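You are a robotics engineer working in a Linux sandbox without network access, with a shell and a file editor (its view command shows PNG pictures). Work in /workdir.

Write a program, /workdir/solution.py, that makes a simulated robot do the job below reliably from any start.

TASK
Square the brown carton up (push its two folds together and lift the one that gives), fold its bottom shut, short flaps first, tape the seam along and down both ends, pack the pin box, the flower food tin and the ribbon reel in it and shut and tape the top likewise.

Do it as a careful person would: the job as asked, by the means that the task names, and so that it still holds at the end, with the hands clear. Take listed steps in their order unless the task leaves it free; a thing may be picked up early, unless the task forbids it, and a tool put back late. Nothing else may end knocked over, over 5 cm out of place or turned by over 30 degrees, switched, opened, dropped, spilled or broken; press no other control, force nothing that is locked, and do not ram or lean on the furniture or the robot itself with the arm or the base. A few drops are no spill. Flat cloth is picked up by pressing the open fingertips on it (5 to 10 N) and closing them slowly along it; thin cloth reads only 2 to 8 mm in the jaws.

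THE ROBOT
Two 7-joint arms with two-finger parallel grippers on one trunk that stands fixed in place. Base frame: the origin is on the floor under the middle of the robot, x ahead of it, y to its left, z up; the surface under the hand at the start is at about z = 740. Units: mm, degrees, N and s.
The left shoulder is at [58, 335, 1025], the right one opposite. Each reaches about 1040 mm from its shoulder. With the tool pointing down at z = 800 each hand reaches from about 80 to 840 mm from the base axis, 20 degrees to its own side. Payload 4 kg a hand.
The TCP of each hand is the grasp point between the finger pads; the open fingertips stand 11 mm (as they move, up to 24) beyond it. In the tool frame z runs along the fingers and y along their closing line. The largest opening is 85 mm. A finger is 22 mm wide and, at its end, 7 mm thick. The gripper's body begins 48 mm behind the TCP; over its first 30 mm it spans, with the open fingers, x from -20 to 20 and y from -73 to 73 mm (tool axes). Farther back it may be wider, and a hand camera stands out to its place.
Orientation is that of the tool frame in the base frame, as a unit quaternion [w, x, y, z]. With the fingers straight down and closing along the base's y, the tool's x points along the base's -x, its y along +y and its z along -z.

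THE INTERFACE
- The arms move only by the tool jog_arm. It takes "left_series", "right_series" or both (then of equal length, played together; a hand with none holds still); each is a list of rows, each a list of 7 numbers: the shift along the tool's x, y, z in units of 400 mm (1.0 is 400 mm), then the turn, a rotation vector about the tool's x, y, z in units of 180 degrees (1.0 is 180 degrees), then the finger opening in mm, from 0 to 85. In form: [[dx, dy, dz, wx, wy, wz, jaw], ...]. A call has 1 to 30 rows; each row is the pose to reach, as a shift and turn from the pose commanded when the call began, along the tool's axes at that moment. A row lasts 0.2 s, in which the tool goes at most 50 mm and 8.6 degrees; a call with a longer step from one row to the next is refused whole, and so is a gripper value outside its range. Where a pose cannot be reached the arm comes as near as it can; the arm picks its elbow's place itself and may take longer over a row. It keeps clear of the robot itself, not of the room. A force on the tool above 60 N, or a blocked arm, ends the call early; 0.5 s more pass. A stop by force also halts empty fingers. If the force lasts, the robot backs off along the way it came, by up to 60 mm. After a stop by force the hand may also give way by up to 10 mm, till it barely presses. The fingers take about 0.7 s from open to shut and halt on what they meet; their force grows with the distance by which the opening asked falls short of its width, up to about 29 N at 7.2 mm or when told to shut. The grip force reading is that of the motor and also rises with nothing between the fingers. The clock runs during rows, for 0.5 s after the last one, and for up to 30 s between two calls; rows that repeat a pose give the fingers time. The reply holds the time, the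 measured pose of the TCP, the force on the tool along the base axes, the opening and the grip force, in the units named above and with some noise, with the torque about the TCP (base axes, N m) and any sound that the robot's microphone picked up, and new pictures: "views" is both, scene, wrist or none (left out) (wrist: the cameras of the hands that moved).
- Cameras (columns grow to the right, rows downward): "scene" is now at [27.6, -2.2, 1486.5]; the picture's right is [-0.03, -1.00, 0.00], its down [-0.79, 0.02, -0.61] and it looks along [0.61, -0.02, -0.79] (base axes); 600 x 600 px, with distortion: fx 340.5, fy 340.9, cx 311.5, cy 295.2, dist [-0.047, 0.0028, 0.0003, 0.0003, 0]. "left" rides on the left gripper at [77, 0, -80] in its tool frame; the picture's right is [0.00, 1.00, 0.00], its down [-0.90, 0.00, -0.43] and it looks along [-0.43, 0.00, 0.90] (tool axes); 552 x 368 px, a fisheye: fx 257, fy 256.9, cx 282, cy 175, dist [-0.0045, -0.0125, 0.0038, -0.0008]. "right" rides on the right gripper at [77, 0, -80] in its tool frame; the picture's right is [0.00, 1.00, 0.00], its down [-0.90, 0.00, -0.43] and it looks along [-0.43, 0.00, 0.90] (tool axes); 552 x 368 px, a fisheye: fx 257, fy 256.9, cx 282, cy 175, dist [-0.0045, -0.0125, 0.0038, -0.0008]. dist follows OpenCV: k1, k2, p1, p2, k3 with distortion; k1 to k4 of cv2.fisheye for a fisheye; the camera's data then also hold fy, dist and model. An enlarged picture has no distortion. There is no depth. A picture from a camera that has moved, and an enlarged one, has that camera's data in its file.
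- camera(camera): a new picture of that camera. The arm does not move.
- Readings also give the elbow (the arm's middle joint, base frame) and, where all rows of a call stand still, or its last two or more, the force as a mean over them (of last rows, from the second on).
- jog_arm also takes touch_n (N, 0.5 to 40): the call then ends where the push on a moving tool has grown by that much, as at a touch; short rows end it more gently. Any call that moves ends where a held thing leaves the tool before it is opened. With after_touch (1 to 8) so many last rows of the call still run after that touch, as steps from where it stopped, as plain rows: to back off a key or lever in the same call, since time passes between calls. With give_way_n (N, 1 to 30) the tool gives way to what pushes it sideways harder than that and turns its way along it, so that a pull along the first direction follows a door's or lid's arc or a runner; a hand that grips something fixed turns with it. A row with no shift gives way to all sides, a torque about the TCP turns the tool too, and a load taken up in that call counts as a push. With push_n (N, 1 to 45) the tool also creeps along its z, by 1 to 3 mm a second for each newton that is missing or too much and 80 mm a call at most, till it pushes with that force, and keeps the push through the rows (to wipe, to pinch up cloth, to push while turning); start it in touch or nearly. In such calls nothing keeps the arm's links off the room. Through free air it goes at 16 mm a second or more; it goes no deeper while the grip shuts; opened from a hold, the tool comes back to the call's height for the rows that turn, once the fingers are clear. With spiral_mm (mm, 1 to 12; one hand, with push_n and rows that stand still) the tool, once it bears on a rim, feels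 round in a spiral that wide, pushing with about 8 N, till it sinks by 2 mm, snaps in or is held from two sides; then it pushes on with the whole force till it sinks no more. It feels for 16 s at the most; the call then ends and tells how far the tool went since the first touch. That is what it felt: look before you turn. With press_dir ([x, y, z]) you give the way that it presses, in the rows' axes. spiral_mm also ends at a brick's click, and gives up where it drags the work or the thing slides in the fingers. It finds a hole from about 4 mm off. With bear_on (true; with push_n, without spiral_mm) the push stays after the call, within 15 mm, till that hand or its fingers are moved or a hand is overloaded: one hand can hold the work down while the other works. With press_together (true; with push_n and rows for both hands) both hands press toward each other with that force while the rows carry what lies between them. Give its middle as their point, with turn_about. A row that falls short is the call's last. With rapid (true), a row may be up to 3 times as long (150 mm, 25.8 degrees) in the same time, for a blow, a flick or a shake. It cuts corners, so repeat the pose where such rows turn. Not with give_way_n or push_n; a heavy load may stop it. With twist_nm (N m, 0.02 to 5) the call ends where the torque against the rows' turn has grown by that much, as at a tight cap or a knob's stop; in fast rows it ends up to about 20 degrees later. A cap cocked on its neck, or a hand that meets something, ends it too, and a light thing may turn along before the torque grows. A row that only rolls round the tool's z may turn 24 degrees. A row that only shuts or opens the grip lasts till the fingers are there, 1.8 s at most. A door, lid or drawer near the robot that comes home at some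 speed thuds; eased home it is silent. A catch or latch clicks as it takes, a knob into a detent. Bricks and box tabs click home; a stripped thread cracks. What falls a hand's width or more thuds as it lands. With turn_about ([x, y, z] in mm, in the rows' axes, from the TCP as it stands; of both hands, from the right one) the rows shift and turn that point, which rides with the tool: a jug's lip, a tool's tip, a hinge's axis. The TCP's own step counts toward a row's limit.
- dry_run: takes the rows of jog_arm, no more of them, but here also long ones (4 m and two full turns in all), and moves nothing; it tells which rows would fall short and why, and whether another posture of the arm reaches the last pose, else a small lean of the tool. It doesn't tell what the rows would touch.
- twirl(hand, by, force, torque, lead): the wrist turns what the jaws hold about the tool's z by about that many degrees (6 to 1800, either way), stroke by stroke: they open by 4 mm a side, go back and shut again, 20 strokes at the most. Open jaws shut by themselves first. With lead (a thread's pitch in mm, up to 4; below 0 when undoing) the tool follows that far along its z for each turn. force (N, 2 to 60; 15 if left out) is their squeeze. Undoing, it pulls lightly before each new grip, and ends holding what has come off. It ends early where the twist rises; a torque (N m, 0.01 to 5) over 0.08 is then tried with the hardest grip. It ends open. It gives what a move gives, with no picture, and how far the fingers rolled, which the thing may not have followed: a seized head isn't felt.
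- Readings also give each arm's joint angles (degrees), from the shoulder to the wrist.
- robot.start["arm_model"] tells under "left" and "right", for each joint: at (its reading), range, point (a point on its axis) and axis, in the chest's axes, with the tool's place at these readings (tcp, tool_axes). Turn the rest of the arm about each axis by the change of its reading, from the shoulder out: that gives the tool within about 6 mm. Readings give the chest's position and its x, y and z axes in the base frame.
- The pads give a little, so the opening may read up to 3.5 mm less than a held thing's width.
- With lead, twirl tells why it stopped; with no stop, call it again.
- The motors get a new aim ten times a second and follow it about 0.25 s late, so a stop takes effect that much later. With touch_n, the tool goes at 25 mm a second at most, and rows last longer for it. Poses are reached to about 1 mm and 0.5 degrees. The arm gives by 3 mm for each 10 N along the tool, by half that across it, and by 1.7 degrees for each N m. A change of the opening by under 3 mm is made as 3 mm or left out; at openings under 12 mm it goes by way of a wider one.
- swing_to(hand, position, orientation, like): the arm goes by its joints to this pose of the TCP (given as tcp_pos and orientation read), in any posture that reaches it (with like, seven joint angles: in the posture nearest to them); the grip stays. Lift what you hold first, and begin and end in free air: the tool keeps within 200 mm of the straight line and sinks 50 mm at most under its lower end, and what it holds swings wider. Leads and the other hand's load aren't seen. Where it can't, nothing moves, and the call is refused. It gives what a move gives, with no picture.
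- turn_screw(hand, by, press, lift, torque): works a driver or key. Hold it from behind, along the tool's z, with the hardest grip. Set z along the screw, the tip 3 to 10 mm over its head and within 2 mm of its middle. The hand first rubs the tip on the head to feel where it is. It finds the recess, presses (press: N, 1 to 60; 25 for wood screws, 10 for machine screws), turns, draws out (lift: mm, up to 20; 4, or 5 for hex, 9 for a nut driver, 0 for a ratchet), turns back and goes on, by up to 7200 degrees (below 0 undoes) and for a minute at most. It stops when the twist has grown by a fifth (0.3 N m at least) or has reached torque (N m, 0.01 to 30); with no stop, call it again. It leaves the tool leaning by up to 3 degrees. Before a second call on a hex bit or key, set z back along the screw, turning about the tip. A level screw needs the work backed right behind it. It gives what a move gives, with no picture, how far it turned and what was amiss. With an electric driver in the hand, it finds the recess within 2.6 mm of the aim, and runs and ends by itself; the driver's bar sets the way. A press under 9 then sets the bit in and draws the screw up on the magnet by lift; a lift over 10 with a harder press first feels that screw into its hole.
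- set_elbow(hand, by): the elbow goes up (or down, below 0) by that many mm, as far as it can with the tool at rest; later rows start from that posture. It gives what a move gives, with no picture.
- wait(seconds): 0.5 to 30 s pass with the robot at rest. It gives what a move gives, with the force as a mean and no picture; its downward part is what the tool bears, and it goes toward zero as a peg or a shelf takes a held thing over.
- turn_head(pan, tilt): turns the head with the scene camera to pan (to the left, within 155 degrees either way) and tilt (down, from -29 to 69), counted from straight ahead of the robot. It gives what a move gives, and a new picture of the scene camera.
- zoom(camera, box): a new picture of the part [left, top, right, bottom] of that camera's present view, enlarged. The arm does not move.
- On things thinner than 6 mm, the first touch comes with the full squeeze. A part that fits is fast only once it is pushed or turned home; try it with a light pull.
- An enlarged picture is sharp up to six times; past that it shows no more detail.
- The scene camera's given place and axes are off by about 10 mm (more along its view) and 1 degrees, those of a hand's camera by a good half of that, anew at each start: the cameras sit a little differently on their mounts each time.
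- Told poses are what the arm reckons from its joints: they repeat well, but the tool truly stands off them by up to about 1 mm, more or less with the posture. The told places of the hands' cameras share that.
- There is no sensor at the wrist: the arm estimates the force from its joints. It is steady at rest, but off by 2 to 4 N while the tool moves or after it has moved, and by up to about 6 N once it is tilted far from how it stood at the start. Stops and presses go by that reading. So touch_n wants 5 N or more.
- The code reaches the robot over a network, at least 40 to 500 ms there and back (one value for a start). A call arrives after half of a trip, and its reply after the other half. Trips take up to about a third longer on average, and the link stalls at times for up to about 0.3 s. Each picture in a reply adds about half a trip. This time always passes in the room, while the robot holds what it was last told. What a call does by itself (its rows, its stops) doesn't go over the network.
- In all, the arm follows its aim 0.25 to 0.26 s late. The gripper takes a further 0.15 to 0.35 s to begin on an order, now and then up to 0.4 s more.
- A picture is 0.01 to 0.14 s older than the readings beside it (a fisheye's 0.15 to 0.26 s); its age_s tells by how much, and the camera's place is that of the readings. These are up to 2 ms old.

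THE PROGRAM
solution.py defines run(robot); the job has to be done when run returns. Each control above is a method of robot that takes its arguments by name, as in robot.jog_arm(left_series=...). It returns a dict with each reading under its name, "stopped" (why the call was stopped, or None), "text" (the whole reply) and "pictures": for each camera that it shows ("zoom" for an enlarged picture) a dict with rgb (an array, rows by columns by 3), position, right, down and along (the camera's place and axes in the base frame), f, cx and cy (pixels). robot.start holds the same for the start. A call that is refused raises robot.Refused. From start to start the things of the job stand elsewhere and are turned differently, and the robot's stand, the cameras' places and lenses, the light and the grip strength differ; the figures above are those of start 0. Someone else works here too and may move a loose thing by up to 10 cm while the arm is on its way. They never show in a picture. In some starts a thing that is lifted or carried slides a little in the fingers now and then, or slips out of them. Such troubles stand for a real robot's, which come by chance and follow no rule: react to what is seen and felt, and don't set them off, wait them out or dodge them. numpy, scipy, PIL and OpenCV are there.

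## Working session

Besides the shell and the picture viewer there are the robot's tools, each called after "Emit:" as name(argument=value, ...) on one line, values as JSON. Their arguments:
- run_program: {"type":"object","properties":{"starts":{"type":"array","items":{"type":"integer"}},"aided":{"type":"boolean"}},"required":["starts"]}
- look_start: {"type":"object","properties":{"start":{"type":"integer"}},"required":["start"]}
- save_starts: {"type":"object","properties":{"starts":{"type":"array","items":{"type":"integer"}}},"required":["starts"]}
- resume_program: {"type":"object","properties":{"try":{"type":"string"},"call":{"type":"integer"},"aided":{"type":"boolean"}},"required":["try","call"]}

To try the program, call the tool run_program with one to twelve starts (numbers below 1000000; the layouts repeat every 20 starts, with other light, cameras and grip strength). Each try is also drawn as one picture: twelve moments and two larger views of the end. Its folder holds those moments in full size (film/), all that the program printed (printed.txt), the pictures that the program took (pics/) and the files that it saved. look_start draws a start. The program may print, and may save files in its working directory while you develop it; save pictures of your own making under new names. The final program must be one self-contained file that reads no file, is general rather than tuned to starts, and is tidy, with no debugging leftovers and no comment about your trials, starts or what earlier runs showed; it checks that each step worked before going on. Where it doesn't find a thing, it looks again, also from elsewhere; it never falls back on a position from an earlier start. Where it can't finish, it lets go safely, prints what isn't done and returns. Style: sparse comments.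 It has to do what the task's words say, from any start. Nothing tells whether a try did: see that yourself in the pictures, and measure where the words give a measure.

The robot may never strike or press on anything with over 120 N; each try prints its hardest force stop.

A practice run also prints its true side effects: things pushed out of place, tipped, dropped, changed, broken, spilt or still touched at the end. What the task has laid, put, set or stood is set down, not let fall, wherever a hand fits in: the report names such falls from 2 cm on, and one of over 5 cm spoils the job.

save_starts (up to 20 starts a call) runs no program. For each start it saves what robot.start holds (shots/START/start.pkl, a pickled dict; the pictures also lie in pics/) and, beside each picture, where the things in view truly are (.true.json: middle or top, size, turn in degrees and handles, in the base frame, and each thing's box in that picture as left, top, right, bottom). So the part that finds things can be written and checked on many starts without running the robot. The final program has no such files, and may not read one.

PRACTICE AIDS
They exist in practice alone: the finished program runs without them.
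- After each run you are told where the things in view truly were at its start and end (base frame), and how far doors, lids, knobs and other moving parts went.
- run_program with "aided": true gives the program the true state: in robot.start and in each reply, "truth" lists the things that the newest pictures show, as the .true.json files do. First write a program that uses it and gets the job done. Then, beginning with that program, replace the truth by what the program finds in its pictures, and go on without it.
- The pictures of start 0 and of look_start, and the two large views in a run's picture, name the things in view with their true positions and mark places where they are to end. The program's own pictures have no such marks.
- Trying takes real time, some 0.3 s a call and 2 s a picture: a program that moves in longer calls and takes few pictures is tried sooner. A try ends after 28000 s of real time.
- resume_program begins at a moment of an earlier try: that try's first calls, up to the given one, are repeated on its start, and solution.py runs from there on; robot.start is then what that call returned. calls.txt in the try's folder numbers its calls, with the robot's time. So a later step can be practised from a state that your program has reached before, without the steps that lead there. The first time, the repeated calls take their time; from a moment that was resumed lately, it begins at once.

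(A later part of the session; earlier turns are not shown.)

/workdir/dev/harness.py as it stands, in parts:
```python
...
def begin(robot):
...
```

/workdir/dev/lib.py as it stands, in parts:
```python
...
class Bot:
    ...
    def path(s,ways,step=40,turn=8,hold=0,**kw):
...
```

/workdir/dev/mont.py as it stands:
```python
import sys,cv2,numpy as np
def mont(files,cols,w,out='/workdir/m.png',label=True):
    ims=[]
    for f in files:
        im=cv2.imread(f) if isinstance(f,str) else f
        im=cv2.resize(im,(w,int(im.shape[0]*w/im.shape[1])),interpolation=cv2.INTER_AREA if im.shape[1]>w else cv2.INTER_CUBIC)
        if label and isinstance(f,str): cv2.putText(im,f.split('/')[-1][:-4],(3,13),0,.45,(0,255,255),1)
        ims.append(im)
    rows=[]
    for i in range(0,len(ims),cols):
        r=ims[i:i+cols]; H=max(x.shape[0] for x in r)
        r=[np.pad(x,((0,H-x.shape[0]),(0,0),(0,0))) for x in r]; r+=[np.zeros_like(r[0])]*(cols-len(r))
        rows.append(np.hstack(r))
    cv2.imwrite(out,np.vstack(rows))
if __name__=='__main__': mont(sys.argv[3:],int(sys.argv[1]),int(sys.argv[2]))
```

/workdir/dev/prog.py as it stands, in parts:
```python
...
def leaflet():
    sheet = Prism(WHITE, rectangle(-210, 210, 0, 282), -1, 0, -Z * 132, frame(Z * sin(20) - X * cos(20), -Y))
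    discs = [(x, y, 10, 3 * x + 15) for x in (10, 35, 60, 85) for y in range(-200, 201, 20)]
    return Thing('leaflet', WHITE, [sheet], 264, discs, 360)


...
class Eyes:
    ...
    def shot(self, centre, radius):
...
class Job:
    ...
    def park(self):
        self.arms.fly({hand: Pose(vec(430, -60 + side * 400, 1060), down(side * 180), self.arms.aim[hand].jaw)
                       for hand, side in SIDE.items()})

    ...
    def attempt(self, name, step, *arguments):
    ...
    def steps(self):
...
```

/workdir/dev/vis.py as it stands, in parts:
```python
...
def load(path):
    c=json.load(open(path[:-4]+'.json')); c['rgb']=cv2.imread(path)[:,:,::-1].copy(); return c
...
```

```bash
cd /workdir/runs; sed -n '/== 10/,/== 11/p' 048_start10/log.txt | cut -c1-200; awk -F'[][]' '$2>515 && $2<531' 048_start10/moves.txt | sed -E 's/attempt:[0-9]+>//; s/ q\[[^]]*\]//g' | cut -c1-220; grep -h "tape_near_end\|lay_tape:13[4-9]" 048_start2/moves.txt | sed -E 's/ q\[[^]]*\]//g' | tail -12 | cut -c1-200; for s in 2 3 8; do grep -h "far view" 048_start$s/log.txt; grep -B2 -h "tape (-95" 048_start$s/log.txt | grep -o "z[0-9]*" | tr '\n' ' '; echo; done
```

```text
== 10 pack the flower food tin  t=506.9 real=887
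  [515] z38 1.69 flower food tin [577.2 237.2 760. ] yaw 0.0 ERR [-0.8  0.2  0. ] 0.0 
   resync left [ 1.9 -0.1  0.9] [2.1 0.2] ['pack', 'pick', 'fly']
   !! [527.0] ('it slipped out of the fingers',) @ attempt:1519 > pack:1457 > carry:1424 > fly:623 > move:609 > play:583
Trying to pack the flower food tin: it slipped out of the fingers
   resync left [-2.1  0.  -0.2] [2.1 0.4] ['let_go', 'park', 'fly']
  [536] z40 1.16 carton [ 511.6 -135.3  792.8] yaw 179.3 skew 89 ERR [-1.1  0.9  0.8] [-0.  -0.  -0.2] folds 90/?/?/? 0/0/0/0 
   resync left [ 2.6  0.8 -0.2] [2.7 0.5] ['attempt', 'take_stock', 'fly']
  [546] z42 1.28 tape gun [ 523.6 -444.5  769. ] yaw -15.0 ERR [0.6 1.5 0. ] 0.0 
  [546] z44 1.63 flower food tin [547.5 124.6 760. ] yaw 0.0 ERR [-0.5 -0.4  0. ] 0.0 
  [553] z45 1.64 flower food tin [547.5 124.6 760. ] yaw 0.0 ERR [-0.5 -0.4  0. ] 0.0 
  [565] z46 1.16 carton [ 511.6 -135.3  792.8] yaw 179.3 skew 89 ERR [-0.9  0.9  0.8] [-0.  -0.  -0.2] true skew 88 folds 90/89/90/89 0/0/0/0 
   held flower food tin [ 1.8 -0.1  8.5] tilt 0 yaw -150.0 w 50.7
== 11 fold the short top flaps  t=587.8 real=1022
[515.3] approach:869>fly:623 | l6 [578 237 867] F[-1.4 -0.8 -0.4] M[10 -17 2] w74.4
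[518.3] pick:1408>fly:623 | l2 [578 237 824] F[-0.3 0.7 -0.5] M[-12 -9 -2] w74.4
[521.5] pack:1448>pick:1409 | l12 [575 237 767] F[-0.7 -0.7 0.3] M[23 -6 5] w74.4
[523.6] pick:1411>grip:631 | l1 [575 237 767] F[-0.6 -0.2 -0.3] M[8 -6 0] w50.7
[525.3] pack:1448>pick:1415 | l5 [575 237 822] F[-0.3 0.5 -2. ] M[-11 -6 -14] w50.3
[527.0] carry:1424>fly:623 | l5 [523 41 822] F[-0.2 -0.1 -0.6] M[6 1 -4] w0.0 !! stopped in row 5 (left hand): the held thing left the tool; the commanded pose is now the measured one
[528.0] let_go:1482>grip:631 | l1 [523 41 822] F[-0.5 0. -1. ] M[0 -14 -5] w0.0
[528.9] let_go:1482>grip:631 | r1 [430 -460 1060] F[0.1 0.4 -0.1] M[10 -9 2] w60.7
[728.3] lay_tape:1345>run_roller:1290 | r11 [482 -139 1039] F[0.2 -1.5 5.5] M[-18 -47 -25] w22.1 !! heard: rip
[731.5] lay_tape:1345>run_roller:1290 | r12 [427 -150 1033] F[-0.3 0.1 3.2] M[28 -20 -38] w22.1 !! heard: rip, rip
[734.9] lay_tape:1345>run_roller:1290 | r13 [368 -161 1022] F[0.7 -1.3 1.6] M[-2 -26 -27] w22.1 !! heard: rip, rip
[738.0] lay_tape:1345>run_roller:1290 | r12 [315 -171 1007] F[0.5 -0.6 3.7] M[10 -51 -39] w22.1 !! heard: rip
[748.9] lay_tape:1349>hold_lid:1298 | l5 [539 -120 923] F[0.3 -1.6 -0.9] M[16 14 2] w55.2
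[752.0] lay_tape:1349>hold_lid:1299 | l12 [539 -120 866] F[-2.6 1.8 11.3] M[15 30 -1] w56.3
[754.2] lay_tape:1351>run_roller:1290 | (l F[-2.5 1.7 11.4]) | r7 [296 -174 1000] F[0.1 -0.2 1.4] M[-1 -28 -17] w22.1
[761.0] tape_near_end:1327>run_roller:1290 | (l F[-2.5 1.7 11.5]) | r30 [224 -188 918] F[-0.8 -0.8 -2.4] M[-32 39 -15] w22.1
[762.7] tape_near_end:1327>run_roller:1290 | (l F[-2.5 1.6 11.5]) | r5 [220 -189 907] F[-0.8 -0.6 -3.5] M[-12 51 -35] w22.1
[769.5] lay_tape:1352>tape_near_end:1329 | (l F[1.5 -1.2 8.5]) | r30 [234 -186 876] F[-6.4 -1.2 -2.1] M[-29 84 8] w22.1 !! heard: rip, rip
[774.6] lay_tape:1355>run_roller:1290 | (l F[1. -0.9 9. ]) | r21 [222 -189 1030] F[0.2 -0.8 -3.8] M[-26 27 -39] w22.1 !! heard: snap
[777.4] lay_tape:1358>leave_lid:1303 | l10 [539 71 928] F[1. -2. -0.8] M[28 26 -3] w55.2
z25 z50 
  far view z53
z27 z52 
  far view z50
z24 z49 
```

```bash
cd /workdir/dev; python3 - <<'EOF'
from vis import *
from mont import mont
def L(run,n):
    d=pickle.load(open('/workdir/runs/%s/z%02d.pkl'%(run,n),'rb')); return cv2.imdecode(d['shot']['rgb'],1)[:,:,::-1].copy()
def crop(im,f=.2): h,w=im.shape[:2]; return im[int(h*f):int(h*(1-f)),int(w*f):int(w*(1-f))]
g=lambda im: (255*(im/255.)**.7).astype(np.uint8)
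mont([g(crop(L('048_start2',25))),g(crop(L('048_start2',50))),g(crop(L('048_start3',52))),g(crop(L('048_start8',49))),g(L('048_start3',53)),g(L('048_start8',50))],3,480)
EOF
```

```text
(no output)
```

View /workdir/m.png

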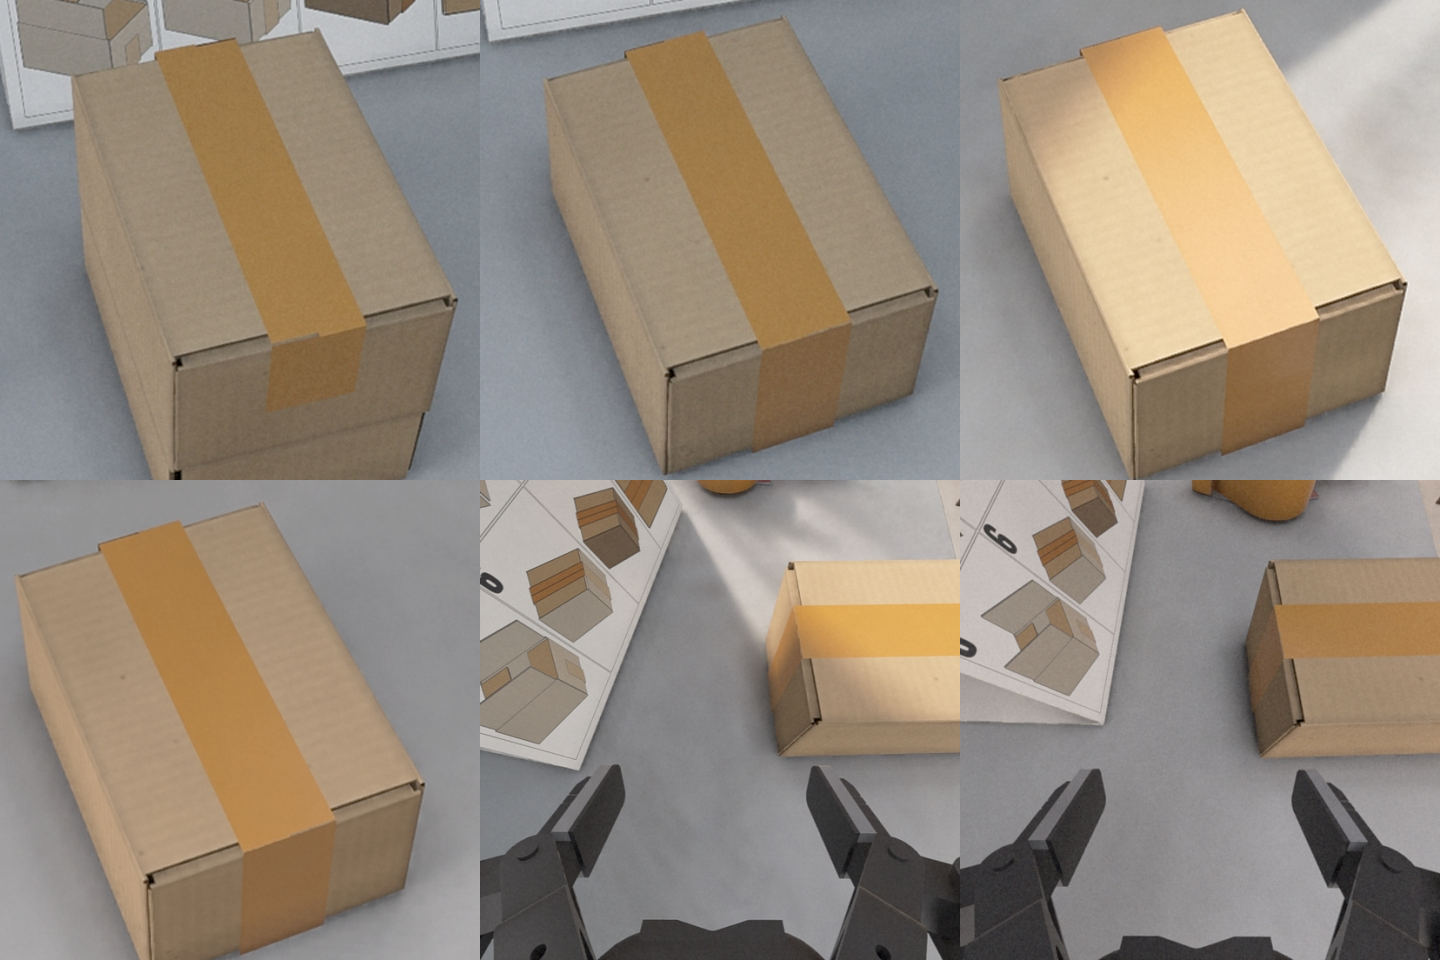

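```bash
cat > /workdir/solution.py <<'EOF'
import sys; sys.path.insert(0,'/workdir/dev')
from harness import *
def run(robot):
    job,px,first=begin(robot)
    job.park()
    s=job.eyes.shot(job.leaflet.place.p,230); cv2.imwrite('leaflet.png',s['rgb'][:,:,::-1])
    for i,(name,f,*a) in list(enumerate(job.steps()))[first:first+5]:
        print(i,name,job.attempt(name,f,*a),px.t)
EOF
```

```text
(no output)
```

Emit:
resume_program(try="048_start6", call=172, aided=true)

```text
start 6: the program ran to its end; ended at 615 s after 108 calls; force stops 0; side effects: none; picture: runs/050_start6/film.png
truly, at the start (base frame, mm): brown carton middle [445.0, 37.0, 742.0], turned -86.0 degrees; pin box middle [654.0, 214.0, 754.0], turned 95.0 degrees; brown carton inside top [401.0, 34.0, 813.0], turned -86.0 degrees; flower food tin middle [455.0, 216.0, 760.0], turned -168.0 degrees; ribbon reel middle [576.0, 235.0, 755.0], turned -167.0 degrees; brown carton back wall middle [454.0, -102.0, 751.0], turned to 178.0 degrees (shut 90.0, open 0.0); brown carton back top flap middle [540.0, -97.0, 751.0], turned to 0.0 degrees (shut 90.0, open 0.0); brown carton back bottom flap middle [367.0, -108.0, 751.0], turned to 0.0 degrees (shut 90.0, open 0.0); brown carton left wall middle [443.0, 67.0, 748.0], turned to 2.0 degrees (shut 90.0, open 0.0); brown carton front top flap middle [531.0, 42.0, 742.0], turned to 0.0 degrees (shut 90.0, open 0.0); brown carton front bottom flap middle [359.0, 32.0, 742.0], turned to 0.0 degrees (shut 90.0, open 0.0); brown carton left top flap middle [525.0, 72.0, 748.0], turned to 0.0 degrees (shut 90.0, open 0.0); brown carton left bottom flap middle [361.0, 62.0, 748.0], turned to 0.0 degrees (shut 90.0, open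 0.0)
truly, at the end (base frame, mm): brown carton middle [524.0, -205.0, 792.0], turned -170.0 degrees; pin box middle [452.0, -144.0, 761.0], turned -170.0 degrees; brown carton inside top [511.0, -134.0, 748.0], turned -170.0 degrees; flower food tin middle [521.0, -131.0, 765.0], turned -159.0 degrees; ribbon reel middle [581.0, -121.0, 762.0], turned -158.0 degrees; red tape gun middle [569.0, -405.0, 769.0], turned 0.0 degrees; brown carton back top flap middle [501.0, -88.0, 869.0], turned to 44.1 degrees (shut 90.0, open 0.0); brown carton front top flap middle [519.0, -180.0, 868.0], turned to 45.6 degrees (shut 90.0, open 0.0); brown carton back wall middle [497.0, -64.0, 792.0], turned to 90.8 degrees (shut 90.0, open 0.0); brown carton right top flap middle [445.0, -145.0, 840.0], turned to 89.1 degrees (shut 90.0, open 0.0); brown carton left top flap middle [576.0, -123.0, 839.0], turned to 89.6 degrees (shut 90.0, open 0.0); orange napkin middle [424.0, -613.0, 760.0], its own corners [[450.0, -639.0, 745.0], [498.0, -679.0, 751.0], [360.0, -637.0, 753.0], [356.0, -545.0, 744.0]], 16% lying open; square dish middle [432.0, -610.0, 755.0], turned -90.0 degrees; red rose middle [624.0, -566.0, 754.0], turned -63.0 degrees; brown carton right wall middle [410.0, -152.0, 792.0], turned to 89.2 degrees (shut 90.0, open 0.0); brown carton left wall middle [611.0, -116.0, 792.0], turned to 89.2 degrees (shut 90.0, open 0.0)
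truly, parts that move: brown carton back wall turns from 90 (shut) to 0 (open) degrees: 178 at the start, 45 to 178 on the way, 90.8 at the end; brown carton back top flap turns from 90 (shut) to 0 (open) degrees: 0 at the start, -0.7 to 87.6 on the way, 44.1 at the end; brown carton back bottom flap turns from 90 (shut) to 0 (open) degrees: 0 at the start, 0 to 90.4 on the way, 90 at the end; brown carton left wall turns from 90 (shut) to 0 (open) degrees: 2 at the start, 2 to 135 on the way, 89.2 at the end; brown carton front top flap turns from 90 (shut) to 0 (open) degrees: 0 at the start, -0.4 to 90.1 on the way, 45.6 at the end; brown carton front bottom flap turns from 90 (shut) to 0 (open) degrees: 0 at the start, 0 to 90.3 on the way, 90 at the end; brown carton left top flap turns from 90 (shut) to 0 (open) degrees: 0 at the start, 0 to 149.6 on the way, 89.6 at the end; brown carton left bottom flap turns from 90 (shut) to 0 (open) degrees: 0 at the start, 0 to 160.4 on the way, 89.7 at the end
  0.2 14.8] tilt 1 yaw 176.0 w 49.2
   ![427] pack:1473 stopped in row 5 (left hand): the force on the tool changed by as much as was asked; the commanded pose now lies on the row's line, as far along as the tool got
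8 pack the pin box True 435.9
   resync left [2.4 0.3 0. ] [2.4 0.4] ['pack', 'park', 'fly']
  [446] z05 1.66 ribbon reel [576.6 235.7 755. ] yaw 0.0 ERR [0.6 0.7 0. ] 0.0 
  [460] z06 1.11 carton [ 510.5 -133.8  792.8] yaw 179.2 skew 90 ERR [-1.2  1.4  0.8] [-0.  -0.  -0.2] true skew 89 folds ?/89/90/89 0/0/0/0 
   held ribbon reel [ 2.7 -0.5 12.9] tilt 0 yaw -168.0 w 53.7
9 pack the ribbon reel True 481.1
  [489] z08 1.59 flower food tin [454.5 216.1 760. ] yaw 0.0 ERR [-0.5  0.1  0. ] 0.0 
  [501] z09 1.13 carton [ 511.3 -133.8  792.8] yaw 179.5 skew 90 ERR [-0.7  0.5  0.8] [-0.  -0.  -0.5] true skew 89 folds 90/89/90/89 0/0/0/0 
   held flower food tin [-0.4 -0.3  8.6] tilt 0 yaw -169.0 w 50.7
10 pack the flower food tin True 522.8
  [527] z11 0.92 carton [ 511.1 -133.6  792.8] yaw 179.5 skew 90 ERR [-0.9  0.7  0.8] [-0.  -0.  -0.5] true skew 89 folds 90/89/90/89 0/0/0/0 
  [542] z12 1.27 carton [ 509.4 -136.4  792.8] yaw 90.3 skew 90 ERR [-0.4 -0.4  0.8] [-0.   0.   0.3] true skew 89 folds ?/89/?/89 0/0/0/0 
  [548] z13 1.27 carton [ 509.4 -136.4  792.8] yaw 90.3 skew 90 ERR [-0.4 -0.4  0.8] [-0.   0.   0.3] true skew 89 folds 90/89/?/89 0/0/0/0 
  [571] z14 1.34 carton [ 509.4 -135.5  792.8] yaw 90.4 skew 90 ERR [-1.4  0.6  0.8] [-0.   0.   0.4] true skew 89 folds ?/?/?/89 0/89/0/89 
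   folds [87, 90]
  [571] z14 1.38 carton [ 509.7 -135.8  792.8] yaw 90.3 skew 90 ERR [-1.   0.2  0.8] [-0.   0.   0.3] true skew 89 folds ?/?/?/89 0/89/0/89 
11 fold the short top flaps True 570.6
  [578] z15 1.12 carton [ 510.1 -135.8  792.8] yaw 90.3 skew 90 ERR [-0.7  0.2  0.8] [-0.   0.   0.3] true skew 89 folds 90/?/90/89 0/89/0/89 
  [593] z16 1.29 carton [ 509.1 -134.1  792.8] yaw -170.0 skew 90 ERR [-0.9  0.5  0.8] [-0.  -0.  -0.4] true skew 89 folds ?/?/?/? 0/89/0/89 
  [601] z17 1.29 carton [ 509.1 -134.1  792.8] yaw -170.0 skew 90 ERR [-0.9  0.5  0.8] [-0.  -0.  -0.4] true skew 89 folds 90/?/90/89 0/89/0/89 
  [615] z18 1.30 carton [ 509.7 -133.6  792.8] yaw -170.0 skew 90 ERR [-1.1  0.9  0.8] [-0.  -0.   0.2] true skew 89 folds ?/?/?/? 45/89/44/89 
   folds [45, 45]
  [615] z18 1.35 carton [ 509.4 -133.9  792.8] yaw -170.0 skew 90 ERR [-1.4  0.6  0.8] [-0.  -0.   0.2] true skew 89 folds ?/?/?/? 45/89/44/89 
12 fold the long top flaps True 615.3
```

View /workdir/runs/050_start6/leaflet.png

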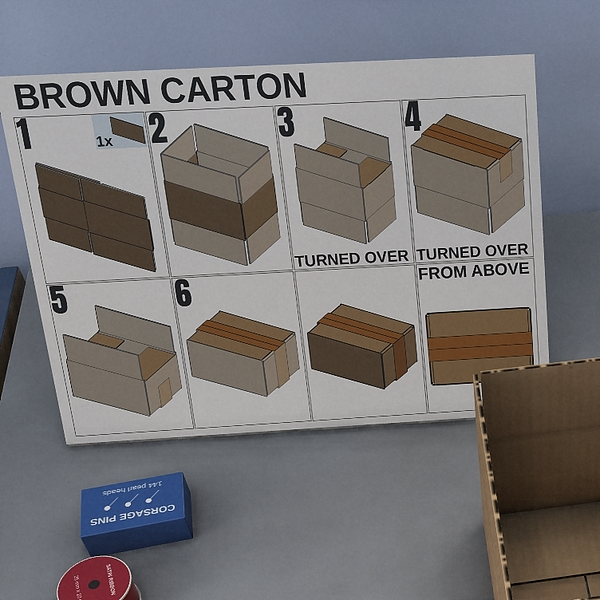

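```bash
cd /workdir/runs; grep -h "pack:14[6-8]\|gets_down\|carry" 050_start6/moves.txt | sed -E 's/attempt:[0-9]+>//; s/ q\[[^]]*\]//g; s/; the commanded.*//' | cut -c1-200 | head -14; grep -h "resync" 050_start6/printed.txt
```

```text
[410.5] carry:1435>fly:627 | l12 [471 42 823] F[1.3 -1.4 -1.7] M[10 26 -28] w49.2
[412.3] pack:1468>carry:1437 | l5 [470 24 971] F[-1.5 -1.3 -1.4] M[-6 -22 -31] w49.2
[415.1] pack:1470>fly:627 | l4 [464 -134 970] F[1.1 -1.5 -1.7] M[-12 7 -2] w49.2
[416.3] <genexpr>:1471>gets_down:1465 | l3 [463 -134 935] F[-0.8 -0.9 -1.7] M[-9 -11 -2] w49.2
[423.7] <genexpr>:1471>gets_down:1466 | l30 [464 -134 788] F[-0.1 -0.6 -1.8] M[-15 -2 -2] w49.2
[425.6] pack:1472 | l3 [455 -134 787] F[0. -1.5 -2.6] M[4 4 -12] w49.2
[427.4] pack:1473 | l5 [455 -134 779] F[-0.4 -0.3 -0.2] M[-22 4 -3] w49.2 !! stopped in row 5 (left hand): the force on the tool changed by as much as was asked
[429.0] pack:1478>grip:637 | l1 [455 -134 779] F[-0.3 -0.7 -1.1] M[-20 6 -4] w57.3
[430.8] pack:1479 | l6 [456 -134 824] F[-1.2 -1.1 -2.4] M[-4 -14 -8] w57.3
[433.6] pack:1480 | l11 [464 -134 976] F[0.6 -2. -1.8] M[8 3 -21] w57.3
[457.2] carry:1435>fly:627 | l5 [574 43 823] F[-0.1 -1.3 -2.7] M[-4 -19 5] w53.7
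[459.6] pack:1468>carry:1437 | l5 [574 24 970] F[-0.8 0.7 -2.8] M[-28 -25 -16] w53.7
[462.4] pack:1470>fly:627 | l4 [572 -134 970] F[-1.2 -1.9 -1.1] M[3 -22 -6] w53.7
[463.6] <genexpr>:1471>gets_down:1465 | l3 [572 -134 935] F[-0.7 -1.7 -1.6] M[2 -23 30] w53.7
   resync left [2.4 0.3 0. ] [2.4 0.4] ['pack', 'park', 'fly']
```

```bash
cd /workdir; cp dev/prog.py solution.py
```

```text
(no output)
```

Emit:
run_program(starts=[24,32,34,35,37,38])

```text
start 24: the program ran to its end; ended at 661 s after 305 calls; force stops 0; side effects: none; picture: runs/051_start24/film.png
truly, at the start (base frame, mm): brown carton middle [580.0, -61.0, 742.0], turned -106.0 degrees; pin box middle [610.0, 143.0, 754.0], turned 65.0 degrees; brown carton inside top [538.0, -48.0, 813.0], turned -106.0 degrees; flower food tin middle [468.0, 168.0, 760.0], turned -161.0 degrees; ribbon reel middle [742.0, 213.0, 755.0], turned -147.0 degrees; brown carton back wall middle [542.0, -195.0, 751.0], turned to 178.0 degrees (shut 90.0, open 0.0); brown carton back bottom flap middle [459.0, -171.0, 751.0], turned to 0.0 degrees (shut 90.0, open 0.0); brown carton back top flap middle [625.0, -219.0, 751.0], turned to 0.0 degrees (shut 90.0, open 0.0); brown carton front bottom flap middle [498.0, -37.0, 742.0], turned to 0.0 degrees (shut 90.0, open 0.0); brown carton left wall middle [589.0, -32.0, 748.0], turned to 2.0 degrees (shut 90.0, open 0.0); brown carton left bottom flap middle [510.0, -9.0, 748.0], turned to 0.0 degrees (shut 90.0, open 0.0); brown carton front top flap middle [663.0, -84.0, 742.0], turned to 0.0 degrees (shut 90.0, open 0.0); brown carton left top flap middle [668.0, -54.0, 748.0], turned to 0.0 degrees (shut 90.0, open 0.0); red tape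 gun middle [565.0, -409.0, 769.0], turned 15.0 degrees; carton leaflet middle [906.0, -133.0, 873.0], turned -101.0 degrees
truly, at the end (base frame, mm): brown carton middle [521.0, -207.0, 861.0], turned 10.0 degrees; pin box middle [610.0, 143.0, 754.0], turned 65.0 degrees; brown carton inside top [508.0, -137.0, 906.0], turned 10.0 degrees; flower food tin middle [468.0, 168.0, 760.0], turned -161.0 degrees; ribbon reel middle [742.0, 213.0, 755.0], turned -147.0 degrees; brown carton front bottom flap middle [515.0, -172.0, 912.0], turned to 90.3 degrees (shut 90.0, open 0.0); red tape gun middle [572.0, -401.0, 769.0], turned 17.0 degrees; brown carton left bottom flap middle [447.0, -149.0, 908.0], turned to 90.9 degrees (shut 90.0, open 0.0); orange napkin middle [474.0, -663.0, 760.0], its own corners [[500.0, -689.0, 745.0], [548.0, -729.0, 751.0], [410.0, -687.0, 753.0], [406.0, -595.0, 744.0]], 16% lying open; brown carton left wall middle [411.0, -154.0, 861.0], turned to 87.2 degrees (shut 90.0, open 0.0); square dish middle [482.0, -660.0, 755.0], turned -90.0 degrees; brown carton front top flap middle [521.0, -207.0, 775.0], turned to 0.7 degrees (shut 90.0, open 0.0); brown carton back bottom flap middle [509.0, -100.0, 912.0], turned to 90.3 degrees (shut 90.0, open 0.0); brown carton right bottom flap middle [576.0, -123.0, 908.0], turned to 90.0 degrees (shut 90.0, open 0.0); brown carton left top flap middle [411.0, -154.0, 779.0], turned to 0.0 degrees (shut 90.0, open 0.0); brown carton right wall middle [612.0, -119.0, 861.0], turned to 87.2 degrees (shut 90.0, open 0.0)
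truly, parts that move: brown carton back wall turns from 90 (shut) to 0 (open) degrees: 178 at the start, 45 to 178 on the way, 92.8 at the end; brown carton back bottom flap turns from 90 (shut) to 0 (open) degrees: 0 at the start, 0 to 90.4 on the way, 90.3 at the end; brown carton back top flap turns from 90 (shut) to 0 (open) degrees: 0 at the start, -2.4 to 0.4 on the way, 0.2 at the end; brown carton front bottom flap turns from 90 (shut) to 0 (open) degrees: 0 at the start, 0 to 90.4 on the way, 90.3 at the end; brown carton left wall turns from 90 (shut) to 0 (open) degrees: 2 at the start, 2 to 135 on the way, 87.2 at the end; brown carton left bottom flap turns from 90 (shut) to 0 (open) degrees: 0 at the start, 0 to 151.4 on the way, 90.9 at the end; brown carton front top flap turns from 90 (shut) to 0 (open) degrees: 0 at the start, 0 to 3.2 on the way, 0.7 at the end; brown carton left top flap turns from 90 (shut) to 0 (open) degrees: 0 at the start, 0 to 0 on the way, 0 at the end
Trying to tape the bottom: a pose is out of reach
Trying to tape the bottom: a pose is out of reach
Trying to tape the bottom: a pose is out of reach
Trying to tape the bottom: a pose is out of reach
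Not done: tape the bottom; turn it over; pack the pin box; pack the ribbon reel; pack the flower food tin; fold the short top flaps; fold the long top flaps; tape the top; take the hands away

start 32: the program ran to its end; ended at 795 s after 338 calls; force stops 0; side effects: none; picture: runs/051_start32/film.png
truly, at the start (base frame, mm): brown carton middle [496.0, -136.0, 742.0], turned -103.0 degrees; pin box middle [633.0, 124.0, 754.0], turned 15.0 degrees; brown carton inside top [452.0, -126.0, 813.0], turned -103.0 degrees; flower food tin middle [606.0, 38.0, 760.0], turned 119.0 degrees; ribbon reel middle [482.0, 111.0, 755.0], turned -47.0 degrees; brown carton back wall middle [465.0, -272.0, 751.0], turned to 178.0 degrees (shut 90.0, open 0.0); brown carton back top flap middle [549.0, -291.0, 751.0], turned to 0.0 degrees (shut 90.0, open 0.0); brown carton back bottom flap middle [381.0, -253.0, 751.0], turned to 0.0 degrees (shut 90.0, open 0.0); brown carton left wall middle [502.0, -106.0, 748.0], turned to 2.0 degrees (shut 90.0, open 0.0); brown carton front top flap middle [580.0, -155.0, 742.0], turned to 0.0 degrees (shut 90.0, open 0.0); brown carton left top flap middle [583.0, -124.0, 748.0], turned to 0.0 degrees (shut 90.0, open 0.0); brown carton front bottom flap middle [412.0, -116.0, 742.0], turned to 0.0 degrees (shut 90.0, open 0.0); brown carton left bottom flap middle [422.0, -88.0, 748.0], turned to 0.0 degrees (shut 90.0, open 0.0); red tape gun middle [574.0, -470.0, 769.0], turned 4.0 degrees; carton leaflet middle [854.0, -72.0, 873.0], turned -82.0 degrees
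truly, at the end (base frame, mm): brown carton middle [529.0, -212.0, 792.0], turned -170.0 degrees; pin box middle [456.0, -151.0, 761.0], turned 10.0 degrees; brown carton inside top [516.0, -141.0, 748.0], turned -170.0 degrees; flower food tin middle [522.0, -139.0, 765.0], turned 114.0 degrees; ribbon reel middle [584.0, -129.0, 762.0], turned -37.0 degrees; red tape gun middle [577.0, -471.0, 769.0], turned 1.0 degrees; brown carton front top flap middle [522.0, -177.0, 843.0], turned to 90.2 degrees (shut 90.0, open 0.0); brown carton right top flap middle [447.0, -152.0, 839.0], turned to 90.1 degrees (shut 90.0, open 0.0); orange napkin middle [424.0, -713.0, 760.0], its own corners [[451.0, -738.0, 745.0], [498.0, -779.0, 751.0], [360.0, -736.0, 753.0], [357.0, -645.0, 744.0]], 16% lying open; taped posy middle [519.0, 626.0, 795.0], turned 90.0 degrees; square dish middle [432.0, -710.0, 755.0], turned -90.0 degrees; brown carton right wall middle [412.0, -160.0, 792.0], turned to 87.3 degrees (shut 90.0, open 0.0); short dinner candle middle [587.0, 625.0, 810.0], turned 90.0 degrees; brown carton back top flap middle [503.0, -107.0, 843.0], turned to 90.4 degrees (shut 90.0, open 0.0); brown carton left top flap middle [578.0, -131.0, 839.0], turned to 90.3 degrees (shut 90.0, open 0.0); brown carton front bottom flap middle [522.0, -177.0, 742.0], turned to 90.0 degrees (shut 90.0, open 0.0)
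truly, parts that move: brown carton back wall turns from 90 (shut) to 0 (open) degrees: 178 at the start, 45 to 178 on the way, 92.7 at the end; brown carton back top flap turns from 90 (shut) to 0 (open) degrees: 0 at the start, -1.1 to 90.4 on the way, 90.4 at the end; brown carton back bottom flap turns from 90 (shut) to 0 (open) degrees: 0 at the start, 0 to 90.4 on the way, 90 at the end; brown carton left wall turns from 90 (shut) to 0 (open) degrees: 2 at the start, 2 to 135 on the way, 87.3 at the end; brown carton front top flap turns from 90 (shut) to 0 (open) degrees: 0 at the start, -0.1 to 90.3 on the way, 90.2 at the end; brown carton left top flap turns from 90 (shut) to 0 (open) degrees: 0 at the start, 0 to 149.5 on the way, 90.3 at the end; brown carton front bottom flap turns from 90 (shut) to 0 (open) degrees: 0 at the start, -0.4 to 90.3 on the way, 90 at the end; brown carton left bottom flap turns from 90 (shut) to 0 (open) degrees: 0 at the start, 0 to 150.5 on the way, 89.7 at the end
Done: the carton is packed and taped shut.

start 34: the program ran to its end; ended at 784 s after 347 calls; force stops 0; side effects: none; picture: runs/051_start34/film.png
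truly, at the start (base frame, mm): pin box middle [685.0, 227.0, 754.0], turned -97.0 degrees; brown carton inside top [529.0, -55.0, 813.0], turned -91.0 degrees; flower food tin middle [493.0, 144.0, 760.0], turned 115.0 degrees; ribbon reel middle [661.0, 112.0, 755.0], turned 152.0 degrees; brown carton back bottom flap middle [485.0, -194.0, 751.0], turned to 0.0 degrees (shut 90.0, open 0.0); brown carton back wall middle [572.0, -195.0, 751.0], turned to 178.0 degrees (shut 90.0, open 0.0); brown carton front bottom flap middle [487.0, -54.0, 742.0], turned to 0.0 degrees (shut 90.0, open 0.0); brown carton left bottom flap middle [492.0, -24.0, 748.0], turned to 0.0 degrees (shut 90.0, open 0.0); brown carton back top flap middle [658.0, -196.0, 751.0], turned to 0.0 degrees (shut 90.0, open 0.0); brown carton left wall middle [574.0, -25.0, 748.0], turned to 2.0 degrees (shut 90.0, open 0.0); brown carton front top flap middle [660.0, -56.0, 742.0], turned to 0.0 degrees (shut 90.0, open 0.0); brown carton left top flap middle [657.0, -26.0, 748.0], turned to 0.0 degrees (shut 90.0, open 0.0); red tape gun middle [572.0, -438.0, 769.0], turned 20.0 degrees; carton leaflet middle [874.0, -41.0, 873.0], turned -92.0 degrees
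truly, at the end (base frame, mm): brown carton middle [525.0, -207.0, 792.0], turned -170.0 degrees; pin box middle [454.0, -147.0, 761.0], turned -170.0 degrees; brown carton inside top [513.0, -136.0, 748.0], turned -170.0 degrees; flower food tin middle [521.0, -135.0, 765.0], turned 127.0 degrees; ribbon reel middle [583.0, -124.0, 762.0], turned 161.0 degrees; red tape gun middle [590.0, -409.0, 769.0], turned 17.0 degrees; orange napkin middle [424.0, -663.0, 760.0], its own corners [[451.0, -688.0, 745.0], [498.0, -729.0, 751.0], [360.0, -686.0, 753.0], [357.0, -595.0, 744.0]], 16% lying open; square dish middle [432.0, -660.0, 755.0], turned -90.0 degrees; brown carton front top flap middle [519.0, -172.0, 843.0], turned to 90.3 degrees (shut 90.0, open 0.0); brown carton right top flap middle [446.0, -147.0, 839.0], turned to 90.3 degrees (shut 90.0, open 0.0); brown carton right wall middle [411.0, -154.0, 792.0], turned to 88.0 degrees (shut 90.0, open 0.0); red rose middle [624.0, -615.0, 754.0], turned -63.0 degrees; brown carton back top flap middle [503.0, -101.0, 843.0], turned to 90.4 degrees (shut 90.0, open 0.0); brown carton left top flap middle [577.0, -127.0, 839.0], turned to 90.3 degrees (shut 90.0, open 0.0); taped posy middle [519.0, 676.0, 795.0], turned 90.0 degrees; brown carton front bottom flap middle [519.0, -172.0, 742.0], turned to 90.0 degrees (shut 90.0, open 0.0)
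truly, parts that move: brown carton back bottom flap turns from 90 (shut) to 0 (open) degrees: 0 at the start, 0 to 90.6 on the way, 90 at the end; brown carton back wall turns from 90 (shut) to 0 (open) degrees: 178 at the start, 45 to 178 on the way, 92 at the end; brown carton front bottom flap turns from 90 (shut) to 0 (open) degrees: 0 at the start, 0 to 90.5 on the way, 90 at the end; brown carton left bottom flap turns from 90 (shut) to 0 (open) degrees: 0 at the start, 0 to 142 on the way, 89.7 at the end; brown carton back top flap turns from 90 (shut) to 0 (open) degrees: 0 at the start, -1 to 90.4 on the way, 90.4 at the end; brown carton left wall turns from 90 (shut) to 0 (open) degrees: 2 at the start, 2 to 135 on the way, 88 at the end; brown carton front top flap turns from 90 (shut) to 0 (open) degrees: 0 at the start, -0.1 to 90.4 on the way, 90.3 at the end; brown carton left top flap turns from 90 (shut) to 0 (open) degrees: 0 at the start, 0 to 149.4 on the way, 90.3 at the end
Done: the carton is packed and taped shut.

start 35: the program ran to its end; ended at 800 s after 364 calls; force stops 0; side effects: none; picture: runs/051_start35/film.png
truly, at the start (base frame, mm): brown carton middle [456.0, -83.0, 742.0], turned -81.0 degrees; pin box middle [534.0, 169.0, 754.0], turned -51.0 degrees; brown carton inside top [412.0, -91.0, 813.0], turned -81.0 degrees; flower food tin middle [437.0, 76.0, 760.0], turned 175.0 degrees; ribbon reel middle [377.0, 152.0, 755.0], turned -99.0 degrees; brown carton back wall middle [478.0, -221.0, 751.0], turned to 178.0 degrees (shut 90.0, open 0.0); brown carton back top flap middle [564.0, -207.0, 751.0], turned to 0.0 degrees (shut 90.0, open 0.0); brown carton left top flap middle [532.0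, -40.0, 748.0], turned to 0.0 degrees (shut 90.0, open 0.0); brown carton back bottom flap middle [393.0, -235.0, 751.0], turned to 0.0 degrees (shut 90.0, open 0.0); brown carton left wall middle [451.0, -54.0, 748.0], turned to 2.0 degrees (shut 90.0, open 0.0); brown carton front top flap middle [541.0, -69.0, 742.0], turned to 0.0 degrees (shut 90.0, open 0.0); brown carton front bottom flap middle [370.0, -97.0, 742.0], turned to 0.0 degrees (shut 90.0, open 0.0); brown carton left bottom flap middle [369.0, -67.0, 748.0], turned to 0.0 degrees (shut 90.0, open 0.0); carton leaflet middle [833.0, -42.0, 873.0], turned -96.0 degrees; red tape gun middle [620.0, -481.0, 769.0], turned 2.0 degrees
truly, at the end (base frame, mm): brown carton middle [528.0, -204.0, 792.0], turned -170.0 degrees; pin box middle [457.0, -143.0, 761.0], turned 10.0 degrees; brown carton inside top [516.0, -133.0, 748.0], turned -170.0 degrees; flower food tin middle [525.0, -131.0, 765.0], turned -176.0 degrees; ribbon reel middle [586.0, -121.0, 762.0], turned -149.0 degrees; red tape gun middle [623.0, -479.0, 769.0], turned 3.0 degrees; brown carton front top flap middle [522.0, -169.0, 843.0], turned to 90.2 degrees (shut 90.0, open 0.0); brown carton right top flap middle [449.0, -144.0, 839.0], turned to 90.0 degrees (shut 90.0, open 0.0); orange napkin middle [424.0, -713.0, 760.0], its own corners [[450.0, -739.0, 745.0], [498.0, -779.0, 751.0], [360.0, -737.0, 753.0], [356.0, -645.0, 744.0]], 16% lying open; taped posy middle [519.0, 625.0, 795.0], turned 90.0 degrees; square dish middle [432.0, -710.0, 755.0], turned -90.0 degrees; brown carton right wall middle [414.0, -151.0, 792.0], turned to 88.3 degrees (shut 90.0, open 0.0); short dinner candle middle [587.0, 625.0, 810.0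], turned 90.0 degrees; brown carton back top flap middle [506.0, -98.0, 843.0], turned to 90.4 degrees (shut 90.0, open 0.0); brown carton left top flap middle [580.0, -123.0, 839.0], turned to 90.2 degrees (shut 90.0, open 0.0); red rose middle [624.0, -666.0, 754.0], turned -63.0 degrees
truly, parts that move: brown carton back wall turns from 90 (shut) to 0 (open) degrees: 178 at the start, 45 to 178 on the way, 91.7 at the end; brown carton back top flap turns from 90 (shut) to 0 (open) degrees: 0 at the start, -0.5 to 90.4 on the way, 90.4 at the end; brown carton left top flap turns from 90 (shut) to 0 (open) degrees: 0 at the start, 0 to 149.4 on the way, 90.2 at the end; brown carton back bottom flap turns from 90 (shut) to 0 (open) degrees: 0 at the start, 0 to 90.5 on the way, 90 at the end; brown carton left wall turns from 90 (shut) to 0 (open) degrees: 2 at the start, 2 to 135 on the way, 88.3 at the end; brown carton front top flap turns from 90 (shut) to 0 (open) degrees: 0 at the start, 0 to 90.3 on the way, 90.2 at the end; brown carton front bottom flap turns from 90 (shut) to 0 (open) degrees: 0 at the start, 0 to 90.4 on the way, 90 at the end; brown carton left bottom flap turns from 90 (shut) to 0 (open) degrees: 0 at the start, 0 to 140.6 on the way, 89.7 at the end
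Trying to pack the ribbon reel: the ribbon reel is not in the fingers
Done: the carton is packed and taped shut.

start 37: the program ran to its end; ended at 891 s after 353 calls; force stops 0; side effects: none; picture: runs/051_start37/film.png
truly, at the start (base frame, mm): brown carton middle [499.0, -101.0, 742.0], turned -78.0 degrees; pin box middle [734.0, -28.0, 754.0], turned 145.0 degrees; brown carton inside top [456.0, -110.0, 813.0], turned -78.0 degrees; flower food tin middle [517.0, 142.0, 760.0], turned 13.0 degrees; ribbon reel middle [649.0, 195.0, 755.0], turned 54.0 degrees; brown carton back bottom flap middle [444.0, -256.0, 751.0], turned to 0.0 degrees (shut 90.0, open 0.0); brown carton front bottom flap middle [415.0, -119.0, 742.0], turned to 0.0 degrees (shut 90.0, open 0.0); brown carton left bottom flap middle [412.0, -89.0, 748.0], turned to 0.0 degrees (shut 90.0, open 0.0); brown carton back wall middle [528.0, -238.0, 751.0], turned to 178.0 degrees (shut 90.0, open 0.0); brown carton left wall middle [493.0, -71.0, 748.0], turned to 2.0 degrees (shut 90.0, open 0.0); brown carton back top flap middle [613.0, -220.0, 751.0], turned to 0.0 degrees (shut 90.0, open 0.0); brown carton front top flap middle [584.0, -83.0, 742.0], turned to 0.0 degrees (shut 90.0, open 0.0); brown carton left top flap middle [574.0, -54.0, 748.0], turned to 0.0 degrees (shut 90.0, open 0.0)
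truly, at the end (base frame, mm): brown carton middle [530.0, -206.0, 792.0], turned -171.0 degrees; pin box middle [458.0, -146.0, 761.0], turned 11.0 degrees; brown carton inside top [519.0, -135.0, 748.0], turned -171.0 degrees; flower food tin middle [527.0, -134.0, 765.0], turned 21.0 degrees; ribbon reel middle [586.0, -124.0, 762.0], turned 63.0 degrees; brown carton front top flap middle [524.0, -170.0, 843.0], turned to 90.3 degrees (shut 90.0, open 0.0); brown carton right top flap middle [450.0, -144.0, 839.0], turned to 90.2 degrees (shut 90.0, open 0.0); red tape gun middle [661.0, -471.0, 769.0], turned 4.0 degrees; orange napkin middle [474.0, -713.0, 760.0], its own corners [[501.0, -738.0, 745.0], [548.0, -779.0, 751.0], [410.0, -736.0, 753.0], [407.0, -645.0, 744.0]], 16% lying open; square dish middle [482.0, -710.0, 755.0], turned -90.0 degrees; taped posy middle [569.0, 626.0, 795.0], turned 90.0 degrees; brown carton right wall middle [415.0, -151.0, 792.0], turned to 87.3 degrees (shut 90.0, open 0.0); brown carton back top flap middle [507.0, -100.0, 843.0], turned to 90.3 degrees (shut 90.0, open 0.0); brown carton left top flap middle [581.0, -126.0, 839.0], turned to 90.2 degrees (shut 90.0, open 0.0); short dinner candle middle [637.0, 625.0, 810.0], turned 90.0 degrees; brown carton front bottom flap middle [524.0, -170.0, 742.0], turned to 90.0 degrees (shut 90.0, open 0.0)
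truly, parts that move: brown carton back bottom flap turns from 90 (shut) to 0 (open) degrees: 0 at the start, -1.3 to 90.4 on the way, 90 at the end; brown carton front bottom flap turns from 90 (shut) to 0 (open) degrees: 0 at the start, -1 to 90.4 on the way, 90 at the end; brown carton left bottom flap turns from 90 (shut) to 0 (open) degrees: 0 at the start, 0 to 151.9 on the way, 89.7 at the end; brown carton back wall turns from 90 (shut) to 0 (open) degrees: 178 at the start, 45 to 178 on the way, 92.7 at the end; brown carton left wall turns from 90 (shut) to 0 (open) degrees: 2 at the start, 2 to 135 on the way, 87.3 at the end; brown carton back top flap turns from 90 (shut) to 0 (open) degrees: 0 at the start, -1 to 90.4 on the way, 90.3 at the end; brown carton front top flap turns from 90 (shut) to 0 (open) degrees: 0 at the start, -0.2 to 90.3 on the way, 90.3 at the end; brown carton left top flap turns from 90 (shut) to 0 (open) degrees: 0 at the start, 0 to 149.5 on the way, 90.2 at the end
Trying to tape the top: it slipped out of the fingers
Done: the carton is packed and taped shut.

start 38: the program ran to its end; ended at 439 s after 200 calls; force stops 0; side effects: tape gun on the floor; picture: runs/051_start38/film.png
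truly, at the start (base frame, mm): pin box middle [608.0, 184.0, 754.0], turned 132.0 degrees; brown carton inside top [597.0, -17.0, 813.0], turned -114.0 degrees; flower food tin middle [789.0, 249.0, 760.0], turned -75.0 degrees; ribbon reel middle [436.0, 92.0, 755.0], turned -175.0 degrees; brown carton back bottom flap middle [502.0, -127.0, 751.0], turned to 0.0 degrees (shut 90.0, open 0.0); brown carton back wall middle [580.0, -163.0, 751.0], turned to 178.0 degrees (shut 90.0, open 0.0); brown carton back top flap middle [659.0, -199.0, 751.0], turned to 0.0 degrees (shut 90.0, open 0.0); brown carton front bottom flap middle [559.0, 0.0, 742.0], turned to 0.0 degrees (shut 90.0, open 0.0); brown carton left bottom flap middle [575.0, 26.0, 748.0], turned to 0.0 degrees (shut 90.0, open 0.0); brown carton left wall middle [650.0, -8.0, 748.0], turned to 2.0 degrees (shut 90.0, open 0.0); brown carton front top flap middle [717.0, -71.0, 742.0], turned to 0.0 degrees (shut 90.0, open 0.0); brown carton left top flap middle [725.0, -42.0, 748.0], turned to 0.0 degrees (shut 90.0, open 0.0); red tape gun middle [586.0, -401.0, 769.0], turned 1.0 degrees; carton leaflet middle [887.0, -76.0, 873.0], turned -96.0 degrees
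truly, at the end (base frame, mm): brown carton middle [521.0, -209.0, 861.0], turned 9.0 degrees; pin box middle [608.0, 184.0, 754.0], turned 132.0 degrees; brown carton inside top [509.0, -138.0, 906.0], turned 9.0 degrees; flower food tin middle [789.0, 249.0, 760.0], turned -75.0 degrees; ribbon reel middle [436.0, 92.0, 755.0], turned -175.0 degrees; brown carton front bottom flap middle [517.0, -183.0, 937.0], turned to 46.0 degrees (shut 90.0, open 0.0); brown carton left bottom flap middle [447.0, -149.0, 909.0], turned to 88.3 degrees (shut 90.0, open 0.0); orange napkin middle [474.0, -663.0, 760.0], its own corners [[501.0, -688.0, 745.0], [548.0, -729.0, 751.0], [410.0, -686.0, 753.0], [407.0, -595.0, 744.0]], 16% lying open; brown carton left wall middle [411.0, -153.0, 861.0], turned to 87.8 degrees (shut 90.0, open 0.0); square dish middle [482.0, -660.0, 755.0], turned -90.0 degrees; brown carton front top flap middle [521.0, -208.0, 775.0], turned to 0.6 degrees (shut 90.0, open 0.0); brown carton back bottom flap middle [507.0, -91.0, 938.0], turned to 44.6 degrees (shut 90.0, open 0.0); brown carton right bottom flap middle [577.0, -126.0, 905.0], turned to 95.6 degrees (shut 90.0, open 0.0); brown carton left top flap middle [411.0, -153.0, 779.0], turned to 0.0 degrees (shut 90.0, open 0.0); brown carton right wall middle [612.0, -121.0, 861.0], turned to 87.8 degrees (shut 90.0, open 0.0); taped posy middle [569.0, 676.0, 795.0], turned 90.0 degrees
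truly, parts that move: brown carton back bottom flap turns from 90 (shut) to 0 (open) degrees: 0 at the start, 0 to 88.6 on the way, 44.6 at the end; brown carton back wall turns from 90 (shut) to 0 (open) degrees: 178 at the start, 45 to 178 on the way, 92.2 at the end; brown carton back top flap turns from 90 (shut) to 0 (open) degrees: 0 at the start, -0.1 to 0.6 on the way, 0.6 at the end; brown carton front bottom flap turns from 90 (shut) to 0 (open) degrees: 0 at the start, 0 to 90.3 on the way, 46 at the end; brown carton left bottom flap turns from 90 (shut) to 0 (open) degrees: 0 at the start, 0 to 143.3 on the way, 88.3 at the end; brown carton left wall turns from 90 (shut) to 0 (open) degrees: 2 at the start, 2 to 135 on the way, 87.8 at the end; brown carton front top flap turns from 90 (shut) to 0 (open) degrees: 0 at the start, 0 to 0.9 on the way, 0.6 at the end; brown carton left top flap turns from 90 (shut) to 0 (open) degrees: 0 at the start, 0 to 0 on the way, 0 at the end
Trying to tape the bottom: it slipped out of the fingers
Trying to tape the bottom: the tape gun is not where it was
Trying to tape the bottom: the tape gun is not where it was
Trying to tape the bottom: the tape gun is not where it was
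Not done: tape the bottom; turn it over; pack the pin box; pack the ribbon reel; pack the flower food tin; fold the short top flaps; fold the long top flaps; tape the top; take the hands away
```

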